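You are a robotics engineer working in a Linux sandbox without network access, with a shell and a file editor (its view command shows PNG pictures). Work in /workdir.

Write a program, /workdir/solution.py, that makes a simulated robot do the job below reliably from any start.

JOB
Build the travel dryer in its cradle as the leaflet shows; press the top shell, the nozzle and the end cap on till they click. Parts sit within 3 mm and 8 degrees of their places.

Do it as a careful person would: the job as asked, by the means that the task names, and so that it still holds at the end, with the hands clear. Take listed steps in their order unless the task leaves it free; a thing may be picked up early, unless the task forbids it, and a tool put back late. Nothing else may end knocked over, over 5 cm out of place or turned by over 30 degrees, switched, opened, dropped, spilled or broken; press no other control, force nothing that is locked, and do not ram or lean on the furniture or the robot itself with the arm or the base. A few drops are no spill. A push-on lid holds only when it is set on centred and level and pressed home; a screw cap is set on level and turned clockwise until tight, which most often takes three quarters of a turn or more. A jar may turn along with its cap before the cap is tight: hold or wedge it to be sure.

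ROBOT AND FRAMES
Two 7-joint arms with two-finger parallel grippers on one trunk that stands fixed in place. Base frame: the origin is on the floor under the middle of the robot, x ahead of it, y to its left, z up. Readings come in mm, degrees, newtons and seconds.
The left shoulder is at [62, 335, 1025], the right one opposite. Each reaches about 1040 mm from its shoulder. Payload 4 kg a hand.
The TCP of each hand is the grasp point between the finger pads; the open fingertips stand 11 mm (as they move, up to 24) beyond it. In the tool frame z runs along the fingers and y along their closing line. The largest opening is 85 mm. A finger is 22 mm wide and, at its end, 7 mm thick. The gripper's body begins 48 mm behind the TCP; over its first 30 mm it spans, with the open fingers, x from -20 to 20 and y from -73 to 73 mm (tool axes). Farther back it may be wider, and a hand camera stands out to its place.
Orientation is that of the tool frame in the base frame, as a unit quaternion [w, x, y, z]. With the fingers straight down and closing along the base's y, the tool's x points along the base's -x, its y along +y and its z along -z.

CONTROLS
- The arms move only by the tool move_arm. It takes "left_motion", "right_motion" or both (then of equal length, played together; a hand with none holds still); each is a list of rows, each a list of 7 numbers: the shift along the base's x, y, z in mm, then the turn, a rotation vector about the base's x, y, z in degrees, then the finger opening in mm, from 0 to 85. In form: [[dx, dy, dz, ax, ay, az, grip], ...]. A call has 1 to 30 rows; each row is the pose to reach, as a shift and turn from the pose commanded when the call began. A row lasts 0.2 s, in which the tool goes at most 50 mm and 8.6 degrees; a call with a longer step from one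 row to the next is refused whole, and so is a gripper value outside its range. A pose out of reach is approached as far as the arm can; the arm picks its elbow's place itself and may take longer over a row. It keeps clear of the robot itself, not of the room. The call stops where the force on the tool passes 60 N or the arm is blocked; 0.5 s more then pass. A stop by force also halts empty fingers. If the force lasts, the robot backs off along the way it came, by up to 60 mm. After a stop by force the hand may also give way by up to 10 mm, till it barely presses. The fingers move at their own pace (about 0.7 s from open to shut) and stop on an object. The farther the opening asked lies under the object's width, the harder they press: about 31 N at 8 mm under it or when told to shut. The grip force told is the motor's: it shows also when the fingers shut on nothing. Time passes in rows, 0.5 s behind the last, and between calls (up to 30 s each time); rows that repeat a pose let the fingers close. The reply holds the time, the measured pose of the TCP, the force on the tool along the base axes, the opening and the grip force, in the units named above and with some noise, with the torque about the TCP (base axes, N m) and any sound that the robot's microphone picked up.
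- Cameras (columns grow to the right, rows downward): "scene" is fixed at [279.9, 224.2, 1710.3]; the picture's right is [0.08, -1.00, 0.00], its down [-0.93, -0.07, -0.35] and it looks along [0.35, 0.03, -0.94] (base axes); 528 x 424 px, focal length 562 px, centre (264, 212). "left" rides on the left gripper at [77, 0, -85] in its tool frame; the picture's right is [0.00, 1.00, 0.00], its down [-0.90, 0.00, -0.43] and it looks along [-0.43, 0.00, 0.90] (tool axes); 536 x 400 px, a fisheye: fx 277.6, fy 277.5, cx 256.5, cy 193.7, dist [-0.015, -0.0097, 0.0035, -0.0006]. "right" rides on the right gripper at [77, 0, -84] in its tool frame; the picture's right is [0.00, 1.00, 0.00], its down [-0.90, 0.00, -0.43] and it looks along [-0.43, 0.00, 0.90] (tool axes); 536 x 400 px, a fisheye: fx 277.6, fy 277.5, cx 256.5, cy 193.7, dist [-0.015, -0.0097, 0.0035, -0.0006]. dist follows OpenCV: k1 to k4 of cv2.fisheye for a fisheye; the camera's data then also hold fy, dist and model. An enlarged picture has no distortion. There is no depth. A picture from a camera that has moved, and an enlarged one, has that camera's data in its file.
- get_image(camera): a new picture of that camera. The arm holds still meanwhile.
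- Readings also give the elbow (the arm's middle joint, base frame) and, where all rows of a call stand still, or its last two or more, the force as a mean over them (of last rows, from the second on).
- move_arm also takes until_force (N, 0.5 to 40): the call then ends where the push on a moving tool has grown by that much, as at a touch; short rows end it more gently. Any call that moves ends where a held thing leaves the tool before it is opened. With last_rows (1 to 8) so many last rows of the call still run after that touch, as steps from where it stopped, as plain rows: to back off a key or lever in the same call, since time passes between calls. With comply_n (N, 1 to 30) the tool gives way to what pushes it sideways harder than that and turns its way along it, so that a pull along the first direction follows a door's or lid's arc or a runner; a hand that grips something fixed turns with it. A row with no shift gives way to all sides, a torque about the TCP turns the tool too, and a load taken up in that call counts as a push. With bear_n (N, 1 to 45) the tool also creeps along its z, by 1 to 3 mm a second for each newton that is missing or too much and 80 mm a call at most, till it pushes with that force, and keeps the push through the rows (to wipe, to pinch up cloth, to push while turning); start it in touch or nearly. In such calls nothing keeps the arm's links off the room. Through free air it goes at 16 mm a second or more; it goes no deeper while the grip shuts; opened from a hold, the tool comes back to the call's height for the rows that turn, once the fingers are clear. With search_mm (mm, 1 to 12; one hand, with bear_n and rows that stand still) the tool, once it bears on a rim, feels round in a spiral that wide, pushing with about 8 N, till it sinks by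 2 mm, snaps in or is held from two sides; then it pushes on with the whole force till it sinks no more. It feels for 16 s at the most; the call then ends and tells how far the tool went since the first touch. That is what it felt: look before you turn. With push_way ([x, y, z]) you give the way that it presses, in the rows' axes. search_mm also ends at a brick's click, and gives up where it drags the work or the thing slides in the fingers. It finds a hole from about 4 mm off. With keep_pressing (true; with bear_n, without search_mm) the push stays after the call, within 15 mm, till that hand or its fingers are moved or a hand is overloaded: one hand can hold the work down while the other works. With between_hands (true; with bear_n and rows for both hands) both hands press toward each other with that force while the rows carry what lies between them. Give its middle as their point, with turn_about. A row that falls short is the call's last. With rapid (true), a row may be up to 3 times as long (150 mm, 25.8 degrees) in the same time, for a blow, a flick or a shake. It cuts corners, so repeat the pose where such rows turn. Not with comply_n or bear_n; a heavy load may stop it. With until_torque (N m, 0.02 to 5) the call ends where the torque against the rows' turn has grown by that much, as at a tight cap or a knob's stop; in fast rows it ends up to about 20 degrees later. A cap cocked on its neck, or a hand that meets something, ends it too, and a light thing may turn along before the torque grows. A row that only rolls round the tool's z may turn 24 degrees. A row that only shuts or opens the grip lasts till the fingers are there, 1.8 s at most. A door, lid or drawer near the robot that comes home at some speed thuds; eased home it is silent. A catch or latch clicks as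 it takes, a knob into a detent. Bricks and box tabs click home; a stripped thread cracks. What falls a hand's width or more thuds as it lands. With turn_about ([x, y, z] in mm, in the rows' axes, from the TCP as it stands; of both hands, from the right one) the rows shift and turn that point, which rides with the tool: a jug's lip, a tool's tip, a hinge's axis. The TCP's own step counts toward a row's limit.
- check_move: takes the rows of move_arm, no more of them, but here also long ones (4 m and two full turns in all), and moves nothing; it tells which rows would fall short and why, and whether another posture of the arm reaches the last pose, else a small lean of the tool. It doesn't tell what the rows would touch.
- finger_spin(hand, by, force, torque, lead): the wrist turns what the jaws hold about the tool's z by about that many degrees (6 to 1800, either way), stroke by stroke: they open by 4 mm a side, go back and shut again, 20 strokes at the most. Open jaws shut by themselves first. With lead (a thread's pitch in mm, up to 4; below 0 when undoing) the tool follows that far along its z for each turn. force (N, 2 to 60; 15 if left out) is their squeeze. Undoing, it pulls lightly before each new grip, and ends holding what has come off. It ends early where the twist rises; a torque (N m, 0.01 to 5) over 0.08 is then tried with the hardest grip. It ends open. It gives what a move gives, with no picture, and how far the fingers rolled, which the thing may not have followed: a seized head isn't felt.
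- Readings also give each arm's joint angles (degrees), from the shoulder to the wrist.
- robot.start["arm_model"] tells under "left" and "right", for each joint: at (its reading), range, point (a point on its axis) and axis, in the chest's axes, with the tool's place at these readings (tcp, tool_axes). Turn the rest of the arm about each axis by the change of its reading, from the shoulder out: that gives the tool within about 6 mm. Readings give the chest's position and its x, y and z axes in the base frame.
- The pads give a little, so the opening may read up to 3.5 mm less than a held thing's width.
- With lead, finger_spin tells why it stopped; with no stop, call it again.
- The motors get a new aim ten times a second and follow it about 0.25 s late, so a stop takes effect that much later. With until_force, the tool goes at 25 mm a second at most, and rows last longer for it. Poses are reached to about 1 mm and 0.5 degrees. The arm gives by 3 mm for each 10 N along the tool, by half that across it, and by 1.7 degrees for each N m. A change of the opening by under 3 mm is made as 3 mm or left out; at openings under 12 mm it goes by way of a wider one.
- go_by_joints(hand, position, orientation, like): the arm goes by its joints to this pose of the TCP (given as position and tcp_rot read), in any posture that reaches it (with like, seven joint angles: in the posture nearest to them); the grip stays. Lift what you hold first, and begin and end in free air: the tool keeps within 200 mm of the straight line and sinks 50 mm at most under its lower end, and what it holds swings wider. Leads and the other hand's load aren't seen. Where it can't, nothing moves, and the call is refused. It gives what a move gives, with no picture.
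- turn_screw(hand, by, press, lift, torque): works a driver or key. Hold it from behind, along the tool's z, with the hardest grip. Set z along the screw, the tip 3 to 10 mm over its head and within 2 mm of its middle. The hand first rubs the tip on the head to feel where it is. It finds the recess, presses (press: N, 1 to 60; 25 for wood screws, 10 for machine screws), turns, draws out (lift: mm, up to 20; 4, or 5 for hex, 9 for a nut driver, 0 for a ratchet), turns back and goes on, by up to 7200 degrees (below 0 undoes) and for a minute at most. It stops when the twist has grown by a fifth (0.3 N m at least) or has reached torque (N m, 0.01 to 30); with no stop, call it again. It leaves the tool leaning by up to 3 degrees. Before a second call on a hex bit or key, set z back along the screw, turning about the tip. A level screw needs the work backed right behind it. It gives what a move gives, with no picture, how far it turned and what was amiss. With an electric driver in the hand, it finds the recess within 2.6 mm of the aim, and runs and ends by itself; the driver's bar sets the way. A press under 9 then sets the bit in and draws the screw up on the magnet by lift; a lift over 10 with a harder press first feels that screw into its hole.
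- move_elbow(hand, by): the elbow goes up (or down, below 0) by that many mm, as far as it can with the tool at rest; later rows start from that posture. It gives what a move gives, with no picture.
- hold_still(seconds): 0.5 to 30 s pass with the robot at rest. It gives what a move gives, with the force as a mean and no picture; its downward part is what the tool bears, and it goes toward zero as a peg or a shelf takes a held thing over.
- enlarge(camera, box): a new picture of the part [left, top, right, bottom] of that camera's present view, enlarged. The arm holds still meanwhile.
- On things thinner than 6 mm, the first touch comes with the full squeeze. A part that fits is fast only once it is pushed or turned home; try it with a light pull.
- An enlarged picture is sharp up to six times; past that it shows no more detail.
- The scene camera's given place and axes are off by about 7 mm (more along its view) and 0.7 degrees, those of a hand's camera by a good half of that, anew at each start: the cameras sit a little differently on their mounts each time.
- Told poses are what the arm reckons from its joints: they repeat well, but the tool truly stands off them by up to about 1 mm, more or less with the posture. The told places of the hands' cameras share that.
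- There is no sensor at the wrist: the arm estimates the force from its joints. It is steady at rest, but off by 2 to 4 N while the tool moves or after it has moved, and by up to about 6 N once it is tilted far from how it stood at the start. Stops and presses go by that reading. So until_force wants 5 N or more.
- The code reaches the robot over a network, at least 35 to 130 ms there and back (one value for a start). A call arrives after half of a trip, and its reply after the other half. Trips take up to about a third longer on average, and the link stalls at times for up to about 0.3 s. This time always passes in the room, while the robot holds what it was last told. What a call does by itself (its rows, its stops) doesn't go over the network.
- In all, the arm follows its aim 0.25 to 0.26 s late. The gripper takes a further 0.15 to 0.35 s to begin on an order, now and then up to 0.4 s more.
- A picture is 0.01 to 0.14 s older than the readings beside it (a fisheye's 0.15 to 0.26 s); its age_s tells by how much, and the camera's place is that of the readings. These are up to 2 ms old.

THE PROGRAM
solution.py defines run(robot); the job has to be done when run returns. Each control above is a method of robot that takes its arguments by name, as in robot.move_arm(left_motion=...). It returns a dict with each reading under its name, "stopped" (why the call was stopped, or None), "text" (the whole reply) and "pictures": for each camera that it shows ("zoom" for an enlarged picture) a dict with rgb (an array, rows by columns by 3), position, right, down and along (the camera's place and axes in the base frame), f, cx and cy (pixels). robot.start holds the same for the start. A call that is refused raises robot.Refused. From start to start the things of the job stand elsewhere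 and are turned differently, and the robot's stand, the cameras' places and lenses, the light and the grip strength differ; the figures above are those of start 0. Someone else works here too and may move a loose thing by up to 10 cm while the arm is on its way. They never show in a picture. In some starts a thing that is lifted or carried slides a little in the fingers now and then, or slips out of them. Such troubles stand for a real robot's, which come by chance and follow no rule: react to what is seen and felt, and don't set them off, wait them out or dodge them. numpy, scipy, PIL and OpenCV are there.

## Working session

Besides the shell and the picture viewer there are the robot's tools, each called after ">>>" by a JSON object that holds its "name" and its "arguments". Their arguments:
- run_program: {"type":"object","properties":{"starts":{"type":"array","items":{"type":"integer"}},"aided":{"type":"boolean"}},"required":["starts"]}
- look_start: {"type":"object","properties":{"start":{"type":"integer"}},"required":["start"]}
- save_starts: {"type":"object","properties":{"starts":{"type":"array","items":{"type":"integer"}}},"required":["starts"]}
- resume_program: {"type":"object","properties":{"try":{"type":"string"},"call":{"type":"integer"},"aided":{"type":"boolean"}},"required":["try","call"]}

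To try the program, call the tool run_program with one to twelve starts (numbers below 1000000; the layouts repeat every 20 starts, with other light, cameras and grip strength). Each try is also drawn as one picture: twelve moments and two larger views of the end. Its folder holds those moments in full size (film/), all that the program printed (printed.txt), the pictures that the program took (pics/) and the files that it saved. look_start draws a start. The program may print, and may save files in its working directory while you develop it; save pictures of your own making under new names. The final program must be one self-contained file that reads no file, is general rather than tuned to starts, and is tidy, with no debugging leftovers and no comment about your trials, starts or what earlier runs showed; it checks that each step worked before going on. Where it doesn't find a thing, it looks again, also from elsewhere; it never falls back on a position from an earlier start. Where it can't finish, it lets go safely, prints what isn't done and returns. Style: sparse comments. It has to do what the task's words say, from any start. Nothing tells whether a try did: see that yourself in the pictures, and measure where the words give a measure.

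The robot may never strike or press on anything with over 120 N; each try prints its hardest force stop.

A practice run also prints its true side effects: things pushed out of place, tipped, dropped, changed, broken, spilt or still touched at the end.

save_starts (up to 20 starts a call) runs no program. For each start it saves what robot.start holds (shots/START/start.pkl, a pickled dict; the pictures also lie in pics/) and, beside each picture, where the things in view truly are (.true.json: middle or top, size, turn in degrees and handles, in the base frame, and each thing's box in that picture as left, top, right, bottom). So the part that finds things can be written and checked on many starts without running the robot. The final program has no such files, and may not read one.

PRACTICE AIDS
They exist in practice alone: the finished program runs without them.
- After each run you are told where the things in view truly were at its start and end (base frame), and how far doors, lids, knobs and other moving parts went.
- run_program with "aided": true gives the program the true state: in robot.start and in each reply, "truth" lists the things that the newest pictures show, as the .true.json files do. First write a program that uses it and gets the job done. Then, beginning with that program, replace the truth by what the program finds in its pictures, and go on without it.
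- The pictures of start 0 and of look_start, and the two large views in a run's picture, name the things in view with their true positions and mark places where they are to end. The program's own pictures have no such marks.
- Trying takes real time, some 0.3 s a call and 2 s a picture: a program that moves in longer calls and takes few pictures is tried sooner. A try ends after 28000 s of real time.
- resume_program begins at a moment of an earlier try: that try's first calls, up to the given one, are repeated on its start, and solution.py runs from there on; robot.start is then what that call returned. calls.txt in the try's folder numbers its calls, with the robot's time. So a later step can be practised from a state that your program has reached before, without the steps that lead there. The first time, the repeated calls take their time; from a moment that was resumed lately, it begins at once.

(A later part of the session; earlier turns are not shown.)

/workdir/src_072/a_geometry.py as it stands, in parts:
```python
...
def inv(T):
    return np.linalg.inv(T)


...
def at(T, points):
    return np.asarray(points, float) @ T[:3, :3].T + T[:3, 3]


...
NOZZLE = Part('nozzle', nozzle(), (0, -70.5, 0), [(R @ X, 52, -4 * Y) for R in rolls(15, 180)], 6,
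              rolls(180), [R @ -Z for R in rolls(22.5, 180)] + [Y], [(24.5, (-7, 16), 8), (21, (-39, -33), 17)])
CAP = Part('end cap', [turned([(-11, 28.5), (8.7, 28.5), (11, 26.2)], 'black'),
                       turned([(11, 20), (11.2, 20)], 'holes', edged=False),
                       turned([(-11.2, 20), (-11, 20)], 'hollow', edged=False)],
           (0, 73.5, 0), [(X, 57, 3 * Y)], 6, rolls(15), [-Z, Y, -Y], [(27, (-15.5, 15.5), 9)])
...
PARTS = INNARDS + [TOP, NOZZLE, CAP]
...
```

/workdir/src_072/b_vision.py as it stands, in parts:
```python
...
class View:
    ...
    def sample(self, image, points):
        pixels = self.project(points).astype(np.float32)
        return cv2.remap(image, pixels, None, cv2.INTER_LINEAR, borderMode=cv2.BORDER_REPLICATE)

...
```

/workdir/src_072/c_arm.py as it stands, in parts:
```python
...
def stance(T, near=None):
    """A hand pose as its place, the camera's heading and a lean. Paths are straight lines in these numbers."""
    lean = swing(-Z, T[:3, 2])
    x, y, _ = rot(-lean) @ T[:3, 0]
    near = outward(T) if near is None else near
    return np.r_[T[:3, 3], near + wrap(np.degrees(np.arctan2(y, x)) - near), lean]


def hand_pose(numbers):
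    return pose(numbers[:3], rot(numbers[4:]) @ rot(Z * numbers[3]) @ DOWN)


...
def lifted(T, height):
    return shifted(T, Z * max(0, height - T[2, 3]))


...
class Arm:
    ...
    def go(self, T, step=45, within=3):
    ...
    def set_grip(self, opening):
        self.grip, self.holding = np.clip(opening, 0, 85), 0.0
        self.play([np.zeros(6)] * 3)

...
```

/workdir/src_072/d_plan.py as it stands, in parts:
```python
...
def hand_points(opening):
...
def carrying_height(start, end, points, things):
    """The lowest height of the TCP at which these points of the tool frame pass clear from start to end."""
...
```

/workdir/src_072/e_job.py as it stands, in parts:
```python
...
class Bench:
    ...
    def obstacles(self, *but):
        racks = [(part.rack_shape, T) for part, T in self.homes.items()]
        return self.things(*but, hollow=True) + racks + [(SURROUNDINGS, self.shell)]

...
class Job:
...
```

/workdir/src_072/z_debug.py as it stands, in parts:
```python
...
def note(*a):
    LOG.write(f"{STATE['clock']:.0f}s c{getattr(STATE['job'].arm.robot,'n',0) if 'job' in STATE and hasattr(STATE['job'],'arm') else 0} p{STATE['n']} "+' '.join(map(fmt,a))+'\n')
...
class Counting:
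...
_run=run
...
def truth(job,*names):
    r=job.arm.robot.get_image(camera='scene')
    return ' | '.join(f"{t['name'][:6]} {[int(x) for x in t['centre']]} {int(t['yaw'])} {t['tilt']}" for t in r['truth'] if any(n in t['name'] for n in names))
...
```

>>> {"name": "resume_program", "arguments": {"try": "068_start641", "call": 421}}

```text
start 641: the program ran to its end; ended at 606 s after 8 calls; force stops 0; side effects: none; picture: runs/072_start641/film.png
truly, at the start (base frame, mm): heater middle [756.0, 403.0, 760.0], turned -159.0 degrees; fan motor middle [790.0, 475.0, 760.0], turned -79.0 degrees; mouth grille middle [682.0, 370.0, 761.0], turned 0.0 degrees; intake screen middle [682.0, 450.0, 764.0], turned 0.0 degrees; cold shot button middle [615.0, -80.0, 750.0], turned -176.0 degrees; switch block middle [559.0, 145.0, 750.0], turned 84.0 degrees; capacitor middle [620.0, -14.0, 750.0], turned -62.0 degrees; cord inlet middle [583.0, 61.0, 750.0], turned 150.0 degrees; top shell middle [730.0, 48.0, 763.0], turned -90.0 degrees; slim nozzle middle [596.0, 360.0, 766.0], turned 90.0 degrees; end cap middle [595.0, 461.0, 769.0], turned 180.0 degrees; new fan middle [668.0, -103.0, 752.0], turned -90.0 degrees; filter cap middle [728.0, -238.0, 884.0], turned -25.0 degrees; lint basket middle [728.0, -238.0, 883.0], turned -90.0 degrees; blow-dryer body middle [749.0, -192.0, 813.0], turned -25.0 degrees; bottom shell middle [690.0, 243.0, 771.0], turned -90.0 degrees
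truly, at the end (base frame, mm): intake screen middle [743.0, 297.0, 786.0], turned 12.0 degrees; cold shot button middle [700.0, 251.0, 785.0], turned -90.0 degrees; switch block middle [671.0, 251.0, 785.0], turned -90.0 degrees; top shell middle [690.0, 243.0, 801.0], turned -90.0 degrees; slim nozzle middle [743.0, 157.0, 785.0], turned 38.0 degrees; end cap middle [595.0, 461.0, 769.0], turned 180.0 degrees; bottom shell middle [690.0, 243.0, 771.0], turned -90.0 degrees; travel dryer leaflet middle [940.0, 261.0, 873.0], turned -91.0 degrees; filter cap middle [728.0, -238.0, 884.0], turned -25.0 degrees; lint basket middle [728.0, -238.0, 883.0], turned -90.0 degrees
[  20.    81.7  111.4   79.5   94.8 -112.3 -175.1] [594. 460. 884.  57.   0.   0.  -0.] [457.0, 199.9, 1079.1] True 65.2
[  18.4   82.6  116.7   78.    92.3 -117.5 -175.1] [593. 461. 904.  57.   0.   0.  -0.] True
[-3.6 20.8 -3.4 78.2  1.3 80.9  0.4] [ 520.  340. 1060.   -0.    0.   -0.    0.] False
[ -4.1  43.9  17.6  80.8 -14.5  57.5 -65.2] [595. 461. 847.  90.  -0.  -0.   0.] False
```

```bash
cd /workdir && cat > xe.py <<'EOF'

import random
def run(robot):
    R=random.Random(int(abs(robot.start['left_position'][0]*10+robot.start['pictures']['scene']['position'][0]*100)))
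    todo=[R.choice([CAP,CAP,NOZZLE])]+R.sample(PARTS[:8],1); carry0=Job.carry; note('will drop',todo)
    def carry(self,part,held,T):
        if part not in todo: return carry0(self,part,held,T)
        todo.remove(part); arm,hand=self.arm,T@inv(held)
        points=np.vstack([hand_points(round(arm.opening)),at(held,part.cloud)])
        h=carrying_height(arm.tcp,hand,points,self.bench.obstacles()); a,b=stance(lifted(arm.tcp,h)),stance(lifted(hand,h))
        f=R.random(); arm.go(hand_pose(a),30); arm.go(hand_pose(a+(b-a)*f),30)
        g,w=arm.grip,arm.holding; arm.set_grip(arm.opening+5); arm.set_grip(g); arm.holding=w
        note('DROP',part,f,truth(self,part.name.split()[-1]))
        return carry0(self,part,held,T)
    Job.carry=carry
    _run(Counting(robot))
EOF
python3 build.py dev xe.py; cat src/z_debug.py | head -70
```

```text
1838 lines

import pickle, time, os
cv2.setNumThreads(1)
STATE={'n':0,'clock':0,'truth':{}}
LOG=open('log.txt','w',buffering=1)
def fmt(a):
    if isinstance(a,Part): return a.name
    if isinstance(a,np.ndarray) and a.shape==(4,4): return 'T'+fmt(a[:3,3])+fmt(rotvec(a))
    if isinstance(a,(np.ndarray,list,tuple)): return '['+' '.join(fmt(x) for x in a)+']'
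    if isinstance(a,(float,np.floating)): return f'{a:.2f}' if abs(a)<1 else f'{a:.1f}'
    return str(a)
def note(*a):
    LOG.write(f"{STATE['clock']:.0f}s c{getattr(STATE['job'].arm.robot,'n',0) if 'job' in STATE and hasattr(STATE['job'],'arm') else 0} p{STATE['n']} "+' '.join(map(fmt,a))+'\n')
def trace(arm,rows,options,reply):
    STATE['clock']=reply['clock']
    if reply['stopped'] and 'until_force' not in options or 'heard' in reply['text'] or 'search_mm' in options:
        note('  !',reply['stopped'],reply['text'].partition('heard')[2][:40],arm.stance[:4],arm.opening, reply['text'][-250:].replace('\n',' ') if 'search_mm' in options else '')
def keep(arm,reply):
    STATE['n']+=1
    P=dict(reply['pictures']['zoom']); P['tool']=(arm.tcp[:3,3],arm.tcp[:3,:3]); P['w']=arm.opening; P['truth']=reply.get('truth'); P['lens']=(arm.lens.mount,arm.lens.mat)
    b=STATE['job'].bench; P['shell']=b.shell; P['poses']={p.name:T for p,T in b.poses.items()}
    P['rgb']=cv2.imencode('.png',P['rgb'])[1]
    pickle.dump(P,open(f"v{STATE['n']}.pkl",'wb'))
_init=Job.__init__
def init(self,robot):
    STATE['job']=self; _init(self,robot)
Job.__init__=init
_print=print
def print(*a):
    note('PRINT',*a)
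    if not str(a[0]).startswith('   '): _print(f"{STATE['clock']:.0f}s",*map(fmt,a))

class Counting:
    def __init__(s,r): s._r=r; s.start=r.start; s.Refused=r.Refused; s.n=0
    def __getattr__(s,k):
        def f(**kw):
            out=getattr(s._r,k)(**kw); s.n+=1
            if out.get('truth'): STATE['truth'].update({t['name']:t for t in out['truth']})
            return out
        return f
_run=run
def run(robot): _run(Counting(robot))
def truth(job,*names):
    r=job.arm.robot.get_image(camera='scene')
    return ' | '.join(f"{t['name'][:6]} {[int(x) for x in t['centre']]} {int(t['yaw'])} {t['tilt']}" for t in r['truth'] if any(n in t['name'] for n in names))
def resumed(robot,run,k):
    P=pickle.load(open(f'/workdir/runs/{run}/v{k}.pkl','rb')); S=pickle.load(open(f"/workdir/shots/{int(run.split('start')[1])%20}/start.pkl",'rb'))
    robot=Counting(robot); now=robot.start if 'left_position' in robot.start else robot.hold_still(seconds=.5); robot.start=S
    job=Job(robot); job.arm.read(now); job.arm.lens=Lens(*P['lens']); BY={p.name:p for p in PARTS}; job.arm.sounds.clear()
    job.bench.shell=P['shell']; job.bench.poses={BY[n]:T for n,T in P['poses'].items()}; job.arm.grip=job.arm.opening
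    return job
def truth_of(part):
    t=STATE['truth'].get({'nozzle':'slim nozzle'}.get(part.name,part.name))
    return '' if t is None else f"TRUE {[int(x) for x in t['centre']]} {int(t['yaw'])} {t['tilt']}"
```

>>> {"name": "run_program", "arguments": {"starts": [641,642,640,643,644,645,647,638], "aided": true}}

```text
start 641: the program ran to its end; ended at 749 s after 363 calls; force stops 0; side effects: td nozzle on the floor; picture: runs/073_start641/film.png
truly, at the start (base frame, mm): heater middle [756.0, 403.0, 760.0], turned -159.0 degrees; fan motor middle [790.0, 475.0, 760.0], turned -79.0 degrees; mouth grille middle [682.0, 370.0, 761.0], turned 0.0 degrees; intake screen middle [682.0, 450.0, 764.0], turned 0.0 degrees; cold shot button middle [615.0, -80.0, 750.0], turned -176.0 degrees; switch block middle [559.0, 145.0, 750.0], turned 84.0 degrees; capacitor middle [620.0, -14.0, 750.0], turned -62.0 degrees; cord inlet middle [583.0, 61.0, 750.0], turned 150.0 degrees; top shell middle [730.0, 48.0, 763.0], turned -90.0 degrees; slim nozzle middle [596.0, 360.0, 766.0], turned 90.0 degrees; end cap middle [595.0, 461.0, 769.0], turned 180.0 degrees; new fan middle [668.0, -103.0, 752.0], turned -90.0 degrees; filter cap middle [728.0, -238.0, 884.0], turned -25.0 degrees; lint basket middle [728.0, -238.0, 883.0], turned -90.0 degrees; blow-dryer body middle [749.0, -192.0, 813.0], turned -25.0 degrees; bottom shell middle [690.0, 243.0, 771.0], turned -90.0 degrees
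truly, at the end (base frame, mm): heater middle [743.0, 221.0, 786.0], turned 0.0 degrees; fan motor middle [743.0, 268.0, 786.0], turned -97.0 degrees; mouth grille middle [743.0, 189.0, 786.0], turned -2.0 degrees; intake screen middle [743.0, 297.0, 786.0], turned -4.0 degrees; cold shot button middle [700.0, 250.0, 785.0], turned -90.0 degrees; switch block middle [671.0, 250.0, 785.0], turned -90.0 degrees; capacitor middle [641.0, 257.0, 785.0], turned -90.0 degrees; cord inlet middle [618.0, 257.0, 785.0], turned -90.0 degrees; top shell middle [690.0, 243.0, 801.0], turned -90.0 degrees; slim nozzle middle [630.0, 972.0, 25.0], turned 138.0 degrees; end cap middle [595.0, 461.0, 769.0], turned 180.0 degrees; bottom shell middle [690.0, 242.0, 771.0], turned -90.0 degrees; travel dryer leaflet middle [940.0, 261.0, 873.0], turned -91.0 degrees; new fan middle [668.0, -103.0, 752.0], turned -90.0 degrees; filter cap middle [728.0, -239.0, 884.0], turned -25.0 degrees; lint basket middle [727.0, -238.0, 883.0], turned -91.0 degrees
121s heater: it slipped from the fingers; trying again
411s nozzle: it slipped from the fingers; trying again
717s Giving up: the nozzle is nowhere to be seen. Not done: nozzle, end cap

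start 642: the program ran to its end; ended at 699 s after 506 calls; force stops 0; side effects: none; picture: runs/073_start642/film.png
truly, at the start (base frame, mm): heater middle [757.0, 365.0, 760.0], turned 176.0 degrees; fan motor middle [825.0, 482.0, 760.0], turned -107.0 degrees; mouth grille middle [682.0, 370.0, 761.0], turned 0.0 degrees; intake screen middle [682.0, 450.0, 764.0], turned 0.0 degrees; cold shot button middle [579.0, -29.0, 750.0], turned -77.0 degrees; switch block middle [570.0, 87.0, 750.0], turned 125.0 degrees; capacitor middle [554.0, 234.0, 750.0], turned 53.0 degrees; cord inlet middle [818.0, 235.0, 750.0], turned -66.0 degrees; top shell middle [731.0, 69.0, 763.0], turned -86.0 degrees; slim nozzle middle [596.0, 360.0, 766.0], turned 90.0 degrees; end cap middle [595.0, 461.0, 769.0], turned 180.0 degrees; new fan middle [668.0, -103.0, 752.0], turned -90.0 degrees
truly, at the end (base frame, mm): heater middle [744.0, 221.0, 786.0], turned -89.0 degrees; fan motor middle [743.0, 268.0, 786.0], turned -87.0 degrees; mouth grille middle [743.0, 190.0, 786.0], turned 0.0 degrees; intake screen middle [743.0, 297.0, 786.0], turned 0.0 degrees; cold shot button middle [700.0, 250.0, 785.0], turned -90.0 degrees; switch block middle [672.0, 250.0, 785.0], turned -90.0 degrees; capacitor middle [642.0, 256.0, 785.0], turned 90.0 degrees; cord inlet middle [619.0, 256.0, 785.0], turned -90.0 degrees; top shell middle [690.0, 242.0, 801.0], turned -90.0 degrees; slim nozzle middle [743.0, 156.0, 787.0], turned -12.0 degrees; end cap middle [743.0, 316.0, 786.0], turned 179.0 degrees; bottom shell middle [690.0, 242.0, 771.0], turned -90.0 degrees; travel dryer leaflet middle [943.0, 224.0, 873.0], turned -90.0 degrees; filter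 cap middle [728.0, -238.0, 884.0], turned -25.0 degrees; new fan middle [668.0, -103.0, 752.0], turned -90.0 degrees
272s switch block: it slipped from the fingers; trying again
547s nozzle: it slipped from the fingers; trying again

start 640: the program ran to its end; ended at 652 s after 461 calls; force stops 0; side effects: none; picture: runs/073_start640/film.png
truly, at the start (base frame, mm): heater middle [750.0, 412.0, 760.0], turned -168.0 degrees; fan motor middle [773.0, 499.0, 760.0], turned -85.0 degrees; mouth grille middle [682.0, 420.0, 761.0], turned 0.0 degrees; intake screen middle [682.0, 500.0, 764.0], turned 0.0 degrees; cold shot button middle [608.0, -9.0, 750.0], turned -133.0 degrees; switch block middle [567.0, 216.0, 750.0], turned 95.0 degrees; capacitor middle [568.0, 270.0, 750.0], turned -33.0 degrees; cord inlet middle [803.0, 296.0, 750.0], turned 40.0 degrees; top shell middle [713.0, 110.0, 763.0], turned -100.0 degrees; slim nozzle middle [596.0, 410.0, 766.0], turned 90.0 degrees; end cap middle [595.0, 511.0, 769.0], turned 180.0 degrees; new fan middle [668.0, -53.0, 752.0], turned -90.0 degrees; filter cap middle [728.0, -188.0, 884.0], turned -25.0 degrees
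truly, at the end (base frame, mm): heater middle [743.0, 271.0, 786.0], turned -75.0 degrees; fan motor middle [743.0, 318.0, 786.0], turned -87.0 degrees; mouth grille middle [743.0, 239.0, 786.0], turned -8.0 degrees; intake screen middle [743.0, 347.0, 786.0], turned 180.0 degrees; cold shot button middle [701.0, 300.0, 785.0], turned -90.0 degrees; switch block middle [672.0, 300.0, 785.0], turned -90.0 degrees; capacitor middle [642.0, 306.0, 785.0], turned -91.0 degrees; top shell middle [690.0, 292.0, 801.0], turned -90.0 degrees; slim nozzle middle [744.0, 206.0, 786.0], turned -4.0 degrees; end cap middle [743.0, 366.0, 786.0], turned 178.0 degrees; bottom shell middle [690.0, 292.0, 771.0], turned -90.0 degrees; travel dryer leaflet middle [933.0, 301.0, 873.0], turned -90.0 degrees; little funnel middle [703.0, -416.0, 762.0], turned -90.0 degrees; new fan middle [668.0, -53.0, 752.0], turned -90.0 degrees
73s intake screen: it slipped from the fingers; trying again
502s nozzle: it slipped from the fingers; trying again

start 643: the program ran to its end; ended at 735 s after 478 calls; force stops 0; side effects: none; picture: runs/073_start643/film.png
truly, at the start (base frame, mm): heater middle [766.0, 425.0, 760.0], turned 152.0 degrees; fan motor middle [830.0, 521.0, 760.0], turned -130.0 degrees; mouth grille middle [682.0, 420.0, 761.0], turned 0.0 degrees; intake screen middle [682.0, 500.0, 764.0], turned 0.0 degrees; cold shot button middle [623.0, 182.0, 750.0], turned -84.0 degrees; switch block middle [568.0, 178.0, 750.0], turned 60.0 degrees; capacitor middle [593.0, 11.0, 750.0], turned -13.0 degrees; cord inlet middle [562.0, 288.0, 750.0], turned 100.0 degrees; top shell middle [730.0, 98.0, 763.0], turned -90.0 degrees; slim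 nozzle middle [596.0, 410.0, 766.0], turned 90.0 degrees; end cap middle [595.0, 511.0, 769.0], turned 180.0 degrees; filter cap middle [728.0, -188.0, 884.0], turned -25.0 degrees
truly, at the end (base frame, mm): heater middle [743.0, 272.0, 786.0], turned -109.0 degrees; fan motor middle [743.0, 318.0, 786.0], turned -100.0 degrees; mouth grille middle [743.0, 240.0, 786.0], turned -1.0 degrees; intake screen middle [743.0, 347.0, 786.0], turned -19.0 degrees; cold shot button middle [700.0, 300.0, 785.0], turned -92.0 degrees; switch block middle [671.0, 300.0, 785.0], turned -90.0 degrees; capacitor middle [642.0, 306.0, 785.0], turned 90.0 degrees; cord inlet middle [619.0, 306.0, 785.0], turned -90.0 degrees; top shell middle [690.0, 292.0, 801.0], turned -90.0 degrees; slim nozzle middle [743.0, 207.0, 786.0], turned 174.0 degrees; end cap middle [743.0, 366.0, 786.0], turned 0.0 degrees; bottom shell middle [690.0, 292.0, 771.0], turned -90.0 degrees; travel dryer leaflet middle [939.0, 255.0, 873.0], turned -91.0 degrees; little funnel middle [703.0, -416.0, 762.0], turned -90.0 degrees
124s heater: it slipped from the fingers; trying again
544s end cap: it slipped from the fingers; trying again
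678s end cap: it does not click onto the barrel; trying again

start 644: the program ran to its end; ended at 1627 s after 889 calls; force stops 0; side effects: none; picture: runs/073_start644/film.png
truly, at the start (base frame, mm): heater middle [781.0, 482.0, 760.0], turned 179.0 degrees; fan motor middle [836.0, 578.0, 760.0], turned -118.0 degrees; mouth grille middle [682.0, 470.0, 761.0], turned 0.0 degrees; intake screen middle [682.0, 550.0, 764.0], turned 0.0 degrees; cold shot button middle [683.0, 255.0, 750.0], turned -94.0 degrees; switch block middle [577.0, 178.0, 750.0], turned -156.0 degrees; capacitor middle [613.0, 116.0, 750.0], turned 12.0 degrees; cord inlet middle [559.0, 314.0, 750.0], turned 19.0 degrees; top shell middle [730.0, 148.0, 763.0], turned -90.0 degrees; slim nozzle middle [596.0, 460.0, 766.0], turned 90.0 degrees; end cap middle [595.0, 561.0, 769.0], turned 180.0 degrees; square lotion bottle middle [708.0, -433.0, 779.0], turned -82.0 degrees; little funnel middle [703.0, -366.0, 762.0], turned -90.0 degrees; kit caddy middle [738.0, -571.0, 754.0], turned -90.0 degrees; square spray bottle middle [788.0, -433.0, 779.0], turned -82.0 degrees; square shampoo bottle middle [788.0, -366.0, 779.0], turned -82.0 degrees
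truly, at the end (base frame, mm): heater middle [743.0, 322.0, 786.0], turned 80.0 degrees; fan motor middle [743.0, 369.0, 786.0], turned 86.0 degrees; mouth grille middle [743.0, 290.0, 786.0], turned 5.0 degrees; intake screen middle [743.0, 397.0, 786.0], turned 0.0 degrees; cold shot button middle [700.0, 351.0, 785.0], turned -91.0 degrees; switch block middle [671.0, 351.0, 785.0], turned -90.0 degrees; capacitor middle [641.0, 357.0, 785.0], turned 90.0 degrees; cord inlet middle [618.0, 357.0, 785.0], turned -90.0 degrees; top shell middle [690.0, 343.0, 801.0], turned -90.0 degrees; slim nozzle middle [744.0, 257.0, 786.0], turned 3.0 degrees; end cap middle [600.0, 530.0, 758.0], turned -104.0 degrees; bottom shell middle [690.0, 343.0, 771.0], turned -90.0 degrees; travel dryer leaflet middle [934.0, 325.0, 873.0], turned -91.0 degrees; square lotion bottle middle [708.0, -433.0, 779.0], turned -82.0 degrees
73s intake screen: it slipped from the fingers; trying again
857s end cap: it slipped from the fingers; trying again
897s end cap: the fingers met something on their way down; trying again
1190s end cap: it is not between the fingers as it should be; trying again
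1255s end cap: it is not between the fingers as it should be; trying again
1331s end cap: the fingers met something on their way down; trying again
1449s end cap: it is not between the fingers as it should be; trying again
1625s Giving up: the end cap will not go into its place. Not done: end cap

start 645: the program ran to its end; ended at 598 s after 426 calls; force stops 0; side effects: none; picture: runs/073_start645/film.png
truly, at the start (base frame, mm): heater middle [794.0, 542.0, 760.0], turned -171.0 degrees; fan motor middle [784.0, 610.0, 760.0], turned -96.0 degrees; mouth grille middle [682.0, 520.0, 761.0], turned 0.0 degrees; intake screen middle [682.0, 600.0, 764.0], turned 0.0 degrees; cold shot button middle [573.0, 418.0, 750.0], turned -72.0 degrees; switch block middle [604.0, 254.0, 750.0], turned 74.0 degrees; capacitor middle [590.0, 100.0, 750.0], turned 131.0 degrees; cord inlet middle [565.0, 197.0, 750.0], turned 96.0 degrees; top shell middle [734.0, 195.0, 763.0], turned -92.0 degrees; slim nozzle middle [596.0, 510.0, 766.0], turned 90.0 degrees; end cap middle [595.0, 611.0, 769.0], turned 180.0 degrees; filter cap middle [728.0, -88.0, 884.0], turned -25.0 degrees; lint basket middle [728.0, -88.0, 883.0], turned -90.0 degrees; bottom shell middle [690.0, 393.0, 771.0], turned -90.0 degrees; new fan middle [668.0, 47.0, 752.0], turned -90.0 degrees; blow-dryer body middle [750.0, -42.0, 813.0], turned -25.0 degrees
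truly, at the end (base frame, mm): heater middle [744.0, 371.0, 786.0], turned -92.0 degrees; fan motor middle [743.0, 418.0, 786.0], turned -90.0 degrees; mouth grille middle [743.0, 339.0, 786.0], turned -1.0 degrees; intake screen middle [743.0, 447.0, 786.0], turned 4.0 degrees; cold shot button middle [700.0, 400.0, 785.0], turned -90.0 degrees; switch block middle [671.0, 400.0, 785.0], turned -90.0 degrees; capacitor middle [642.0, 406.0, 785.0], turned 91.0 degrees; cord inlet middle [619.0, 406.0, 785.0], turned -90.0 degrees; top shell middle [690.0, 392.0, 801.0], turned -90.0 degrees; slim nozzle middle [743.0, 306.0, 785.0], turned -157.0 degrees; end cap middle [743.0, 466.0, 786.0], turned 0.0 degrees; bottom shell middle [690.0, 392.0, 771.0], turned -90.0 degrees; travel dryer leaflet middle [935.0, 395.0, 873.0], turned -90.0 degrees; new fan middle [668.0, 47.0, 752.0], turned -90.0 degrees
324s capacitor: it slipped from the fingers; trying again
492s end cap: it slipped from the fingers; trying again

start 647: the program ran to its end; ended at 682 s after 474 calls; force stops 0; side effects: none; picture: runs/073_start647/film.png
truly, at the start (base frame, mm): heater middle [775.0, 369.0, 760.0], turned 169.0 degrees; fan motor middle [752.0, 445.0, 760.0], turned -117.0 degrees; mouth grille middle [682.0, 370.0, 761.0], turned 0.0 degrees; intake screen middle [682.0, 450.0, 764.0], turned 0.0 degrees; cold shot button middle [543.0, 254.0, 750.0], turned 90.0 degrees; switch block middle [567.0, 71.0, 750.0], turned -127.0 degrees; capacitor middle [577.0, 281.0, 750.0], turned 67.0 degrees; cord inlet middle [614.0, -78.0, 750.0], turned 40.0 degrees; top shell middle [703.0, 73.0, 759.0], turned -92.0 degrees; slim nozzle middle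 [596.0, 360.0, 766.0], turned 90.0 degrees; end cap middle [595.0, 461.0, 769.0], turned 180.0 degrees; bottom shell middle [690.0, 243.0, 771.0], turned -90.0 degrees; new fan middle [668.0, -103.0, 752.0], turned -90.0 degrees
truly, at the end (base frame, mm): heater middle [743.0, 221.0, 786.0], turned -104.0 degrees; fan motor middle [744.0, 268.0, 786.0], turned -100.0 degrees; mouth grille middle [743.0, 189.0, 786.0], turned -1.0 degrees; intake screen middle [743.0, 297.0, 786.0], turned 16.0 degrees; cold shot button middle [700.0, 250.0, 785.0], turned -90.0 degrees; switch block middle [672.0, 250.0, 785.0], turned -91.0 degrees; capacitor middle [642.0, 256.0, 785.0], turned 90.0 degrees; cord inlet middle [619.0, 256.0, 785.0], turned -90.0 degrees; top shell middle [690.0, 242.0, 801.0], turned -90.0 degrees; slim nozzle middle [743.0, 156.0, 786.0], turned 179.0 degrees; end cap middle [743.0, 316.0, 786.0], turned 0.0 degrees; bottom shell middle [690.0, 242.0, 771.0], turned -90.0 degrees; travel dryer leaflet middle [935.0, 245.0, 873.0], turned -90.0 degrees; filter cap middle [728.0, -238.0, 884.0], turned -25.0 degrees; new fan middle [668.0, -103.0, 752.0], turned -90.0 degrees
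232s cord inlet: it slipped from the fingers; trying again
388s nozzle: it slipped from the fingers; trying again
488s end cap: it slipped from the fingers; trying again

start 638: the program ran to its end; ended at 652 s after 421 calls; force stops 0; side effects: none; picture: runs/073_start638/film.png
truly, at the start (base frame, mm): heater middle [789.0, 465.0, 760.0], turned -162.0 degrees; fan motor middle [760.0, 575.0, 760.0], turned -89.0 degrees; mouth grille middle [682.0, 470.0, 761.0], turned 0.0 degrees; intake screen middle [682.0, 550.0, 764.0], turned 0.0 degrees; cold shot button middle [806.0, 388.0, 750.0], turned -115.0 degrees; switch block middle [599.0, 14.0, 750.0], turned -150.0 degrees; capacitor middle [559.0, 308.0, 750.0], turned 88.0 degrees; cord inlet middle [567.0, 233.0, 750.0], turned -95.0 degrees; top shell middle [723.0, 139.0, 763.0], turned -87.0 degrees; slim nozzle middle [596.0, 460.0, 766.0], turned 90.0 degrees; end cap middle [595.0, 561.0, 769.0], turned 180.0 degrees; new fan middle [668.0, -3.0, 752.0], turned -90.0 degrees; filter cap middle [728.0, -138.0, 884.0], turned -25.0 degrees; blow-dryer body middle [750.0, -92.0, 813.0], turned -25.0 degrees
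truly, at the end (base frame, mm): heater middle [743.0, 321.0, 786.0], turned -87.0 degrees; fan motor middle [743.0, 368.0, 786.0], turned -88.0 degrees; mouth grille middle [743.0, 289.0, 786.0], turned 1.0 degrees; intake screen middle [743.0, 397.0, 786.0], turned 0.0 degrees; cold shot button middle [700.0, 350.0, 785.0], turned -90.0 degrees; switch block middle [672.0, 350.0, 785.0], turned -90.0 degrees; capacitor middle [642.0, 357.0, 785.0], turned 90.0 degrees; cord inlet middle [619.0, 356.0, 785.0], turned -90.0 degrees; top shell middle [690.0, 342.0, 801.0], turned -90.0 degrees; slim nozzle middle [743.0, 256.0, 785.0], turned -180.0 degrees; end cap middle [743.0, 416.0, 786.0], turned 178.0 degrees; bottom shell middle [690.0, 342.0, 771.0], turned -90.0 degrees; travel dryer leaflet middle [940.0, 343.0, 873.0], turned -90.0 degrees; new fan middle [668.0, -3.0, 752.0], turned -90.0 degrees; square lotion bottle middle [708.0, -433.0, 779.0], turned -82.0 degrees
259s cold shot button: it slipped from the fingers; trying again
483s nozzle: it slipped from the fingers; trying again
```

```bash
cd /workdir && cp final_072.py solution.py && grep -n "DROP" runs/073_start644/log.txt; awk '/DROP end cap/{f=1} f' runs/073_start644/log.txt | cut -c1-200 | head -150
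```

```text
21:72s c28 p7 DROP intake screen 0.30 intake [698, 505, 742] 86 180
199:856s c460 p78 DROP end cap 0.15 capaci [641, 357, 785] 90 0 | end ca [634, 494, 755] -81 10
856s c460 p78 DROP end cap 0.15 capaci [641, 357, 785] 90 0 | end ca [634, 494, 755] -81 10
857s c461 p78 PRINT end cap: it slipped from the fingers; trying again
857s c461 p78 joints [-14.9 51.7 12.9 70.3 -11.7 59.2 -60.8] [89.8 -0.00 -0.16 0.00]
869s c468 p79 end cap leads [0.49 0.39 0.34 0.33] [[634.0 494.1] [686.6 389.7] [683.3 386.7] [644.0 500.8]] TRUE [634, 494, 755] -81 10
876s c474 p82 end cap changes [[0.92 [637.7 516.7 754.0]] [0.87 [646.6 498.2 754.0]] [0.08 [782.0 248.6 754.0]]]
884s c478 p84 end cap examine [637.7 516.7 754.0] [0.58 0.49 0.37 0.28] T[634.3 494.8 753.4][80.0 3.7 -2.7] TRUE [634, 494, 755] -81 10
884s c479 p84 end cap take [632.5 486.4 766.6 74.9 40.7 -9.3 0.00] put [594.6 573.3 779.4 90.2 -37.5 -0.13 0.00] 57 False
897s c485 p84 PRINT end cap: the fingers met something on their way down; trying again
897s c485 p84 joints [30.3 63.0 44.2 90.9 6.0 29.9 -88.1] [75.0 40.5 -9.7 0.00]
903s c491 p84 end cap take [632.5 486.4 766.6 74.9 40.7 -9.3 0.00] put [594.6 573.3 779.4 90.2 -37.5 -0.13 0.00] 57 False
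914s c494 p85 end cap glance [0.54] T[633.8 496.4 753.4][79.9 -9.3 -18.1]
914s c495 p85 end cap take [627.2 490.9 766.6 -137.3 27.3 -31.6 0.00] put [594.6 573.3 779.4 -89.8 -37.5 -0.13 0.00] 57 False
924s c500 p86 end cap glance [0.69] T[635.4 495.9 753.4][79.0 -18.5 -29.0]
924s c501 p86 end cap take [627.8 492.0 766.6 -150.4 19.4 -37.0 0.00] put [594.6 573.3 779.4 -89.8 -37.5 -0.13 0.00] 57 False
932s c506 p86 end cap grip 57.8 [0.25 -0.10 -0.26]
943s c512 p86 joints [-37.5 72.2 14.7 32.8 139.2 -103.0 -44.4] [-89.7 -37.5 -0.50 0.00]
948s c518 p86 end cap take [594.6 564.9 782.2 90.2 0.00 0.00 -0.00] put [743.2 420.0 799.0 90.0 0.00 -0.00 0.00] 57 True
963s c521 p87 end cap glance [0.51 0.46 0.43] T[593.2 539.0 768.5][-2.0 -0.11 5.7]
975s c526 p89 end cap examine [594.6 564.8 768.5] [0.52 0.43 0.36] T[594.6 526.6 751.2][90.0 0.02 0.02] TRUE [596, 526, 758] -18 15
975s c527 p89 end cap take [589.7 518.2 763.9 -120.0 39.0 -22.5 0.00] put [594.7 549.2 778.2 90.2 45.0 0.16 -0.00] 57 False
994s c535 p89 end cap grip 58.4 [0.17 0.34 -0.71]
1008s c542 p89 joints [23.3 56.0 34.5 88.1 23.9 45.6 -109.4] [90.1 44.9 0.20 -0.00]
1008s c543 p89 end cap take [594.6 558.9 782.2 -89.8 -0.00 -0.00 0.00] put [743.2 420.0 799.0 90.0 0.00 -0.00 0.00] 57 True
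1018s c548 p90 end cap glance [0.54 0.46 0.41] T[586.4 581.9 768.6][-0.46 0.06 8.2]
1018s c549 p90 PRINT    check: left hand would fall short: row 4, 5, 6, 7, 8 (row 4: joint 7 at its end (1 is at the shoulder); short by 1.0 mm and 69.0 degrees; another posture of the arm reaches the
1018s c550 p90 PRINT    check: left hand would fall short: row 4, 5, 6, 7, 8 (row 4: joint 7 at its end (1 is at the shoulder); short by 1.0 mm and 67.0 degrees; another posture of the arm reaches the
1018s c551 p90 PRINT    check: left hand would fall short: row 4, 5, 6, 7, 8 (row 4: joint 7 at its end (1 is at the shoulder); short by 2.0 mm and 72.0 degrees; another posture of the arm reaches the
1018s c552 p90 PRINT    check: left hand would fall short: row 4, 5, 6, 7, 8 (row 4: joint 7 at its end (1 is at the shoulder); short by 2.0 mm and 56.0 degrees; another posture of the arm reaches the
1018s c553 p90 PRINT    check: left hand would fall short: row 4, 5, 6, 7, 8 (row 4: joint 7 at its end (1 is at the shoulder); short by 1.0 mm and 69.0 degrees; another posture of the arm reaches the
1018s c554 p90 end cap take [586.0 585.0 782.3 -81.8 -0.46 0.02 0.00] put [594.6 564.9 782.2 -89.8 -0.00 -0.00 0.00] 57 False
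1023s c558 p91 end cap glance [0.56 0.53 0.47] T[585.2 588.1 768.6][-0.87 -0.19 9.5]
1023s c559 p91 PRINT    check: left hand would fall short: row 4, 5, 6, 7 (row 4: joint 7 at its end (1 is at the shoulder); short by 0.0 mm and 69.0 degrees; another posture of the arm reaches the la
1023s c560 p91 PRINT    check: left hand would fall short: row 4, 5, 6, 7 (row 4: joint 7 at its end (1 is at the shoulder); short by 0.0 mm and 68.0 degrees; another posture of the arm reaches the la
1023s c561 p91 PRINT    check: left hand would fall short: row 4, 5, 6, 7 (row 4: joint 7 at its end (1 is at the shoulder); short by 1.0 mm and 71.0 degrees; another posture of the arm reaches the la
1023s c562 p91 PRINT    check: left hand would fall short: row 4, 5, 6, 7 (row 4: joint 7 at its end (1 is at the shoulder); short by 2.0 mm and 83.0 degrees; another posture of the arm reaches the la
1023s c563 p91 PRINT    check: left hand would fall short: row 4, 5, 6, 7 (row 4: joint 7 at its end (1 is at the shoulder); short by 0.0 mm and 69.0 degrees; another posture of the arm reaches the la
1023s c564 p91 end cap take [584.6 591.2 782.3 -80.5 -0.85 -0.26 0.00] put [594.6 564.9 782.2 -89.8 -0.00 -0.00 0.00] 57 False
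1030s c567 p91 end cap grip 56.4 [0.54 -0.01 -1.1]
1037s c573 p91 joints [-40.3 52.9 -34.4 71.2 30.1 64.6 93.6] [-89.7 0.16 0.00 -0.00]
1037s c574 p91 end cap take [594.6 564.9 782.2 90.2 0.00 -0.00 0.00] put [743.2 420.0 799.0 90.0 0.00 -0.00 0.00] 57 True
1046s c579 p92 end cap glance [0.41 0.33 0.28] T[588.6 574.3 768.2][-0.10 -3.7 177.6]
1057s c584 p94 end cap examine [594.6 564.8 768.5] [0.56 0.56 0.54 0.42] T[588.4 573.7 756.5][54.7 -99.8 -67.3] TRUE [589, 573, 759] 165 19
1057s c585 p94 end cap take [590.8 567.4 770.7 113.8 31.8 12.5 -0.00] put [594.6 573.3 779.4 90.2 -37.5 -0.13 0.00] 57 False
1077s c592 p94 end cap grip 57.1 [0.62 0.05 -0.50]
1086s c598 p94 joints [-42.6 73.3 -7.3 30.4 -21.7 101.0 -50.6] [90.1 -37.7 0.22 0.00]
1086s c599 p94 end cap take [594.6 564.9 782.2 90.2 -0.00 -0.00 0.00] put [743.2 420.0 799.0 90.0 0.00 -0.00 0.00] 57 True
1090s c603 p95 end cap glance [0.48 0.44 0.42] T[591.8 561.5 768.6][1.3 -135.1 -1.8]
1101s c608 p97 end cap examine [594.6 564.8 768.5] [0.50 0.45 0.43 0.39] T[600.6 533.0 755.5][105.5 3.6 -2.5] TRUE [601, 532, 758] 150 16
1101s c609 p97 end cap take [598.5 540.0 769.5 105.4 -35.1 -10.2 0.00] put [594.7 550.6 779.4 90.2 37.5 0.13 -0.00] 57 False
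1116s c616 p97 end cap grip 57.8 [0.23 0.16 -0.58]
1126s c622 p97 joints [21.0 53.4 38.0 88.4 11.2 43.1 -95.0] [90.3 37.3 -0.05 0.00]
1126s c623 p97 PRINT    check: left hand would fall short: row 4, 5, 6, 7 (row 4: joint 6, 7 at its end (1 is at the shoulder); short by 2.0 mm and 37.0 degrees; another posture of the arm reaches the
1126s c624 p97 PRINT    check: left hand would fall short: row 4, 5, 6, 7 (row 4: joint 6, 7 at its end (1 is at the shoulder); short by 2.0 mm and 36.0 degrees; another posture of the arm reaches the
1126s c625 p97 PRINT    check: left hand would fall short: row 4, 5, 6, 7 (row 4: joint 6, 7 at its end (1 is at the shoulder); short by 2.0 mm and 39.0 degrees; another posture of the arm reaches the
1126s c626 p97 PRINT    check: left hand would fall short: row 4, 5, 6, 7 (row 4: joint 6, 7 at its end (1 is at the shoulder); short by 3.0 mm and 59.0 degrees; another posture of the arm reaches the
1126s c627 p97 end cap take [594.6 558.9 782.2 90.2 0.00 -0.00 0.00] put [594.6 558.9 782.2 90.2 0.00 -0.00 0.00] 57 False
1130s c631 p98 end cap glance [0.50 0.41 0.05] T[589.8 590.7 768.5][1.3 -1.3 -90.4]
1141s c636 p100 end cap examine [594.6 559.0 768.5] [0.57 0.45 0.40] T[595.9 596.4 755.7][77.7 9.5 4.5] TRUE [597, 595, 758] 135 15
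1141s c637 p100 end cap take [595.3 588.2 769.2 -96.3 39.9 -3.2 0.00] put [594.6 573.3 779.4 -89.8 -37.5 -0.13 0.00] 57 False
1161s c645 p100 end cap grip 57.1 [-0.95 -0.10 0.47]
1170s c651 p100 joints [-49.5 76.7 -41.7 30.7 8.7 98.6 119.4] [-89.8 -37.3 -0.22 0.00]
1170s c652 p100 PRINT    check: left hand would fall short: row 4, 5, 6, 7 (row 4: joint 6, 7 at its end (1 is at the shoulder); short by 3.0 mm and 105.0 degrees; another posture of the arm reaches t
1170s c653 p100 PRINT    check: left hand would fall short: row 4, 5, 6, 7 (row 4: joint 6, 7 at its end (1 is at the shoulder); short by 3.0 mm and 105.0 degrees; another posture of the arm reaches t
1170s c654 p100 PRINT    check: left hand would fall short: row 4, 5, 6, 7 (row 4: joint 6, 7 at its end (1 is at the shoulder); short by 4.0 mm and 105.0 degrees; another posture of the arm reaches t
1170s c655 p100 end cap take [591.1 564.9 781.8 90.2 0.05 -15.0 0.00] put [743.2 420.0 799.0 90.0 0.00 -0.00 0.00] 57 True
1180s c660 p101 end cap glance [0.54 0.49 0.47] T[595.5 562.7 768.6][0.11 15.0 0.85]
1180s c661 p101 end cap take [595.4 565.7 782.2 90.8 0.00 -0.00 0.00] put [743.2 420.0 799.0 90.0 0.00 -0.00 0.00] 57 True
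1188s c666 p101 end cap grip 47.9 [0.11 0.38 0.14]
1188s c667 p102 end cap in hand 0.62 [-1.8 0.12 -0.00]
1190s c668 p102 PRINT end cap: it is not between the fingers as it should be; trying again
1190s c668 p102 joints [-18.4 52.8 10.6 74.4 -10.5 54.0 -59.7] [91.0 -0.16 0.16 0.00]
1195s c674 p102 end cap take [595.4 565.7 782.2 90.8 0.00 -0.00 0.00] put [743.2 420.0 799.0 90.0 0.00 -0.00 0.00] 57 True
1204s c677 p103 end cap glance [0.52 0.48 0.46] T[593.3 539.2 768.5][-1.8 -0.11 6.0]
1216s c682 p105 end cap examine [595.4 565.6 768.5] [0.48 0.48 0.34] T[599.2 532.6 768.6][0.16 0.03 17.4] TRUE [596, 526, 758] 151 15
1222s c684 p106 end cap leads [0.45 0.44 0.44 0.42] [[594.7 527.6] [597.4 522.6] [601.1 529.9] [595.5 524.5]] TRUE [596, 526, 758] 151 15
1229s c690 p109 end cap changes [[0.79 [601.8 520.8 754.0]] [0.48 [617.7 523.8 754.0]] [0.09 [781.3 248.3 754.0]] [0.06 [838.9 -58.1 754.0]]]
1237s c694 p111 end cap examine [601.8 520.8 754.0] [0.44 0.33] T[608.9 528.4 768.4][1.6 1.7 90.6] TRUE [596, 526, 758] 151 15
1237s c695 p111 end cap take [606.4 528.4 782.3 180.6 -0.04 2.1 0.00] put [743.2 420.0 799.0 90.0 0.00 -0.00 0.00] 57 True
1246s c698 p112 end cap glance [0.42 0.42 0.40] T[594.6 523.2 768.6][-1.3 2.4 -119.2]
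1253s c702 p112 end cap grip 48.5 [-0.50 0.73 -1.1]
1253s c703 p113 end cap in hand 0.28 [0.53 0.22 -0.00]
1255s c704 p113 PRINT end cap: it is not between the fingers as it should be; trying again
1255s c704 p113 joints [-0.80 57.6 38.8 73.9 -35.6 62.4 -137.1] [180.6 0.10 1.9 -0.00]
1261s c710 p113 end cap take [606.4 528.4 782.3 180.6 -0.04 2.1 0.00] put [743.2 420.0 799.0 90.0 0.00 -0.00 0.00] 57 True
1277s c714 p114 end cap glance [0.46 0.42 0.41] T[597.8 517.4 768.5][-0.75 2.6 -150.9]
1291s c720 p116 end cap examine [606.0 528.4 768.5] [0.41 0.37 0.32] T[596.0 523.7 751.2][90.0 1.8 1.8] TRUE [597, 521, 757] 150 14
1298s c722 p117 end cap leads [0.45 0.44 0.43 0.42] [[604.5 521.4] [596.0 522.9] [608.2 511.1] [605.4 521.8]] TRUE [597, 521, 757] 150 14
1305s c728 p120 end cap changes [[0.77 [607.2 518.0 754.0]] [0.48 [620.4 522.7 754.0]] [0.08 [782.8 247.3 754.0]]]
1313s c732 p122 end cap examine [607.2 518.0 754.0] [0.39 0.32 0.29] T[596.3 522.6 751.2][90.0 -1.2 -1.2] TRUE [597, 521, 757] 150 14
1313s c733 p122 end cap take [591.7 531.1 763.9 118.5 -39.6 -21.4 0.00] put [595.6 550.0 778.2 90.8 45.0 0.65 -0.00] 57 False
1331s c738 p122 PRINT end cap: the fingers met something on their way down; trying again
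1331s c738 p122 joints [-43.1 62.0 0.50 75.5 -48.6 66.7 -45.0] [118.3 -39.5 -21.4 0.00]
1337s c744 p122 end cap take [591.7 531.1 763.9 118.5 -39.6 -21.4 0.00] put [595.6 550.0 778.2 90.8 45.0 0.65 -0.00] 57 False
1348s c748 p123 end cap glance [0.42] T[596.2 523.9 751.2][90.0 -0.01 -0.01]
1362s c754 p125 end cap examine [596.3 522.6 754.1] [0.46 0.45 0.45 0.43] T[597.3 522.2 755.5][75.1 71.0 90.3] TRUE [598, 521, 757] 150 14
1372s c756 p126 end cap leads [0.44 0.42 0.39 0.37] [[603.8 532.0] [597.9 518.0] [618.9 520.9] [596.4 521.6]] TRUE [598, 521, 757] 150 14
1380s c762 p129 end cap changes [[0.76 [606.4 517.4 754.0]] [0.42 [619.9 524.6 754.0]] [0.08 [781.2 249.6 754.0]]]
1388s c766 p131 end cap examine [606.4 517.4 754.0] [0.36 0.36 0.35 0.30] T[596.9 521.9 755.1][91.8 -34.6 -54.6] TRUE [598, 521, 757] 150 14
1388s c767 p131 end cap take [594.7 529.0 769.0 109.3 -35.2 -11.2 0.00] put [595.6 551.3 779.4 90.8 37.5 0.54 -0.00] 57 False
1407s c774 p131 end cap grip 58.1 [-0.58 -0.32 0.08]
1416s c780 p131 joints [28.9 60.2 55.2 87.9 -11.9 44.1 -77.2] [90.9 37.4 0.53 -0.00]
1421s c786 p131 end cap take [595.5 559.7 782.2 -89.2 0.00 -0.00 0.00] put [743.2 420.0 799.0 90.0 0.00 -0.00 0.00] 57 True
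1430s c789 p132 end cap glance [0.56 0.48 0.44] T[595.7 583.3 768.6][2.3 0.03 -0.80]
1430s c790 p132 end cap take [595.7 585.8 782.5 89.2 2.3 0.01 -0.00] put [743.2 420.0 799.0 90.0 0.00 -0.00 0.00] 57 True
1440s c795 p133 end cap glance [0.48 0.41 0.41] T[595.6 585.8 768.5][1.1 0.04 -1.1]
1440s c796 p133 end cap take [595.6 588.5 782.3 88.9 1.1 0.03 -0.00] put [743.2 420.0 799.0 90.0 0.00 -0.00 0.00] 57 True
1447s c800 p133 end cap grip 57.1 [0.76 0.04 -0.64]
1447s c801 p134 end cap in hand 0.39 [-0.89 0.87 -0.00]
1449s c802 p134 PRINT end cap: it is not between the fingers as it should be; trying again
1449s c802 p134 joints [-14.4 54.5 22.0 72.9 -20.3 56.0 -49.7] [88.9 1.1 0.07 -0.00]
1455s c808 p134 end cap take [595.6 588.5 782.3 88.9 1.1 0.03 -0.00] put [743.2 420.0 799.0 90.0 0.00 -0.00 0.00] 57 True
1464s c811 p135 end cap glance [0.49 0.48 0.45] T[595.8 586.5 768.5][-0.27 0.01 -4.2]
1464s c812 p135 end cap take [589.2 590.1 780.4 85.8 -2.5 -29.9 0.00] put [743.2 420.0 799.0 90.0 0.00 -0.00 0.00] 57 True
1469s c816 p136 end cap glance [0.50 0.48 0.42] T[590.8 598.4 768.4][-0.09 0.27 -116.0]
1482s c822 p138 end cap examine [596.0 589.4 768.5] [0.45 0.44 0.44 0.42] T[595.9 594.6 756.8][45.8 -95.2 -70.5] TRUE [597, 594, 758] 132 15
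1493s c824 p139 end cap leads [0.53 0.48 0.39 0.38] [[591.8 607.0] [600.6 602.5] [594.5 594.2] [608.7 593.9]] TRUE [597, 594, 758] 132 15
1502s c828 p141 end cap examine [591.8 604.1 768.6] [0.51 0.48 0.47 0.47] T[596.1 594.3 757.4][44.6 -98.6 -68.2] TRUE [597, 594, 758] 132 15
1517s c834 p144 end cap changes [[0.83 [600.8 602.9 754.0]] [0.10 [781.0 248.7 754.0]] [0.07 [839.4 -57.4 754.0]]]
1525s c838 p146 end cap examine [600.8 602.9 754.0] [0.37 0.33 0.26 0.26] T[594.4 593.1 755.4][61.4 50.0 62.3] TRUE [597, 594, 758] 132 15
1525s c839 p146 end cap take [598.7 592.6 771.1 -15.2 3.4 21.8 -0.00] put [595.7 548.8 776.9 90.8 52.5 0.75 -0.00] 57 False
1546s c846 p146 end cap grip 58.7 [-0.22 -0.05 -0.38]
1557s c852 p146 joints [34.6 67.5 51.8 86.9 7.9 44.8 -102.2] [90.9 52.6 0.83 -0.00]
1562s c858 p146 end cap take [595.5 559.7 782.2 -89.2 0.00 -0.00 0.00] put [743.2 420.0 799.0 90.0 0.00 -0.00 0.00] 57 True
1572s c861 p147 end cap glance [0.53 0.50 0.48] T[595.7 572.6 768.5][-3.6 0.27 -2.2]
1572s c862 p147 end cap take [595.9 576.5 782.0 87.8 -3.6 0.34 0.00] put [743.2 420.0 799.0 90.0 0.00 -0.00 0.00] 57 True
1582s c867 p148 end cap glance [0.43 0.39 0.36] T[595.7 585.6 768.6][-0.49 -3.6 164.7]
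1593s c872 p150 end cap examine [595.8 575.5 768.3] [0.50 0.49 0.47 0.46] T[595.2 583.5 756.6][62.0 62.6 45.4] TRUE [596, 583, 759] -105 19
1593s c873 p150 end cap take [594.9 576.5 770.7 -92.0 34.7 -1.6 0.00] put [595.3 574.0 779.4 -89.2 -37.5 -0.54 0.00] 57 False
1616s c881 p150 end cap grip 56.4 [0.44 -0.33 0.59]
1625s c887 p150 PRINT Giving up: the end cap will not go into its place. Not done: end cap
```

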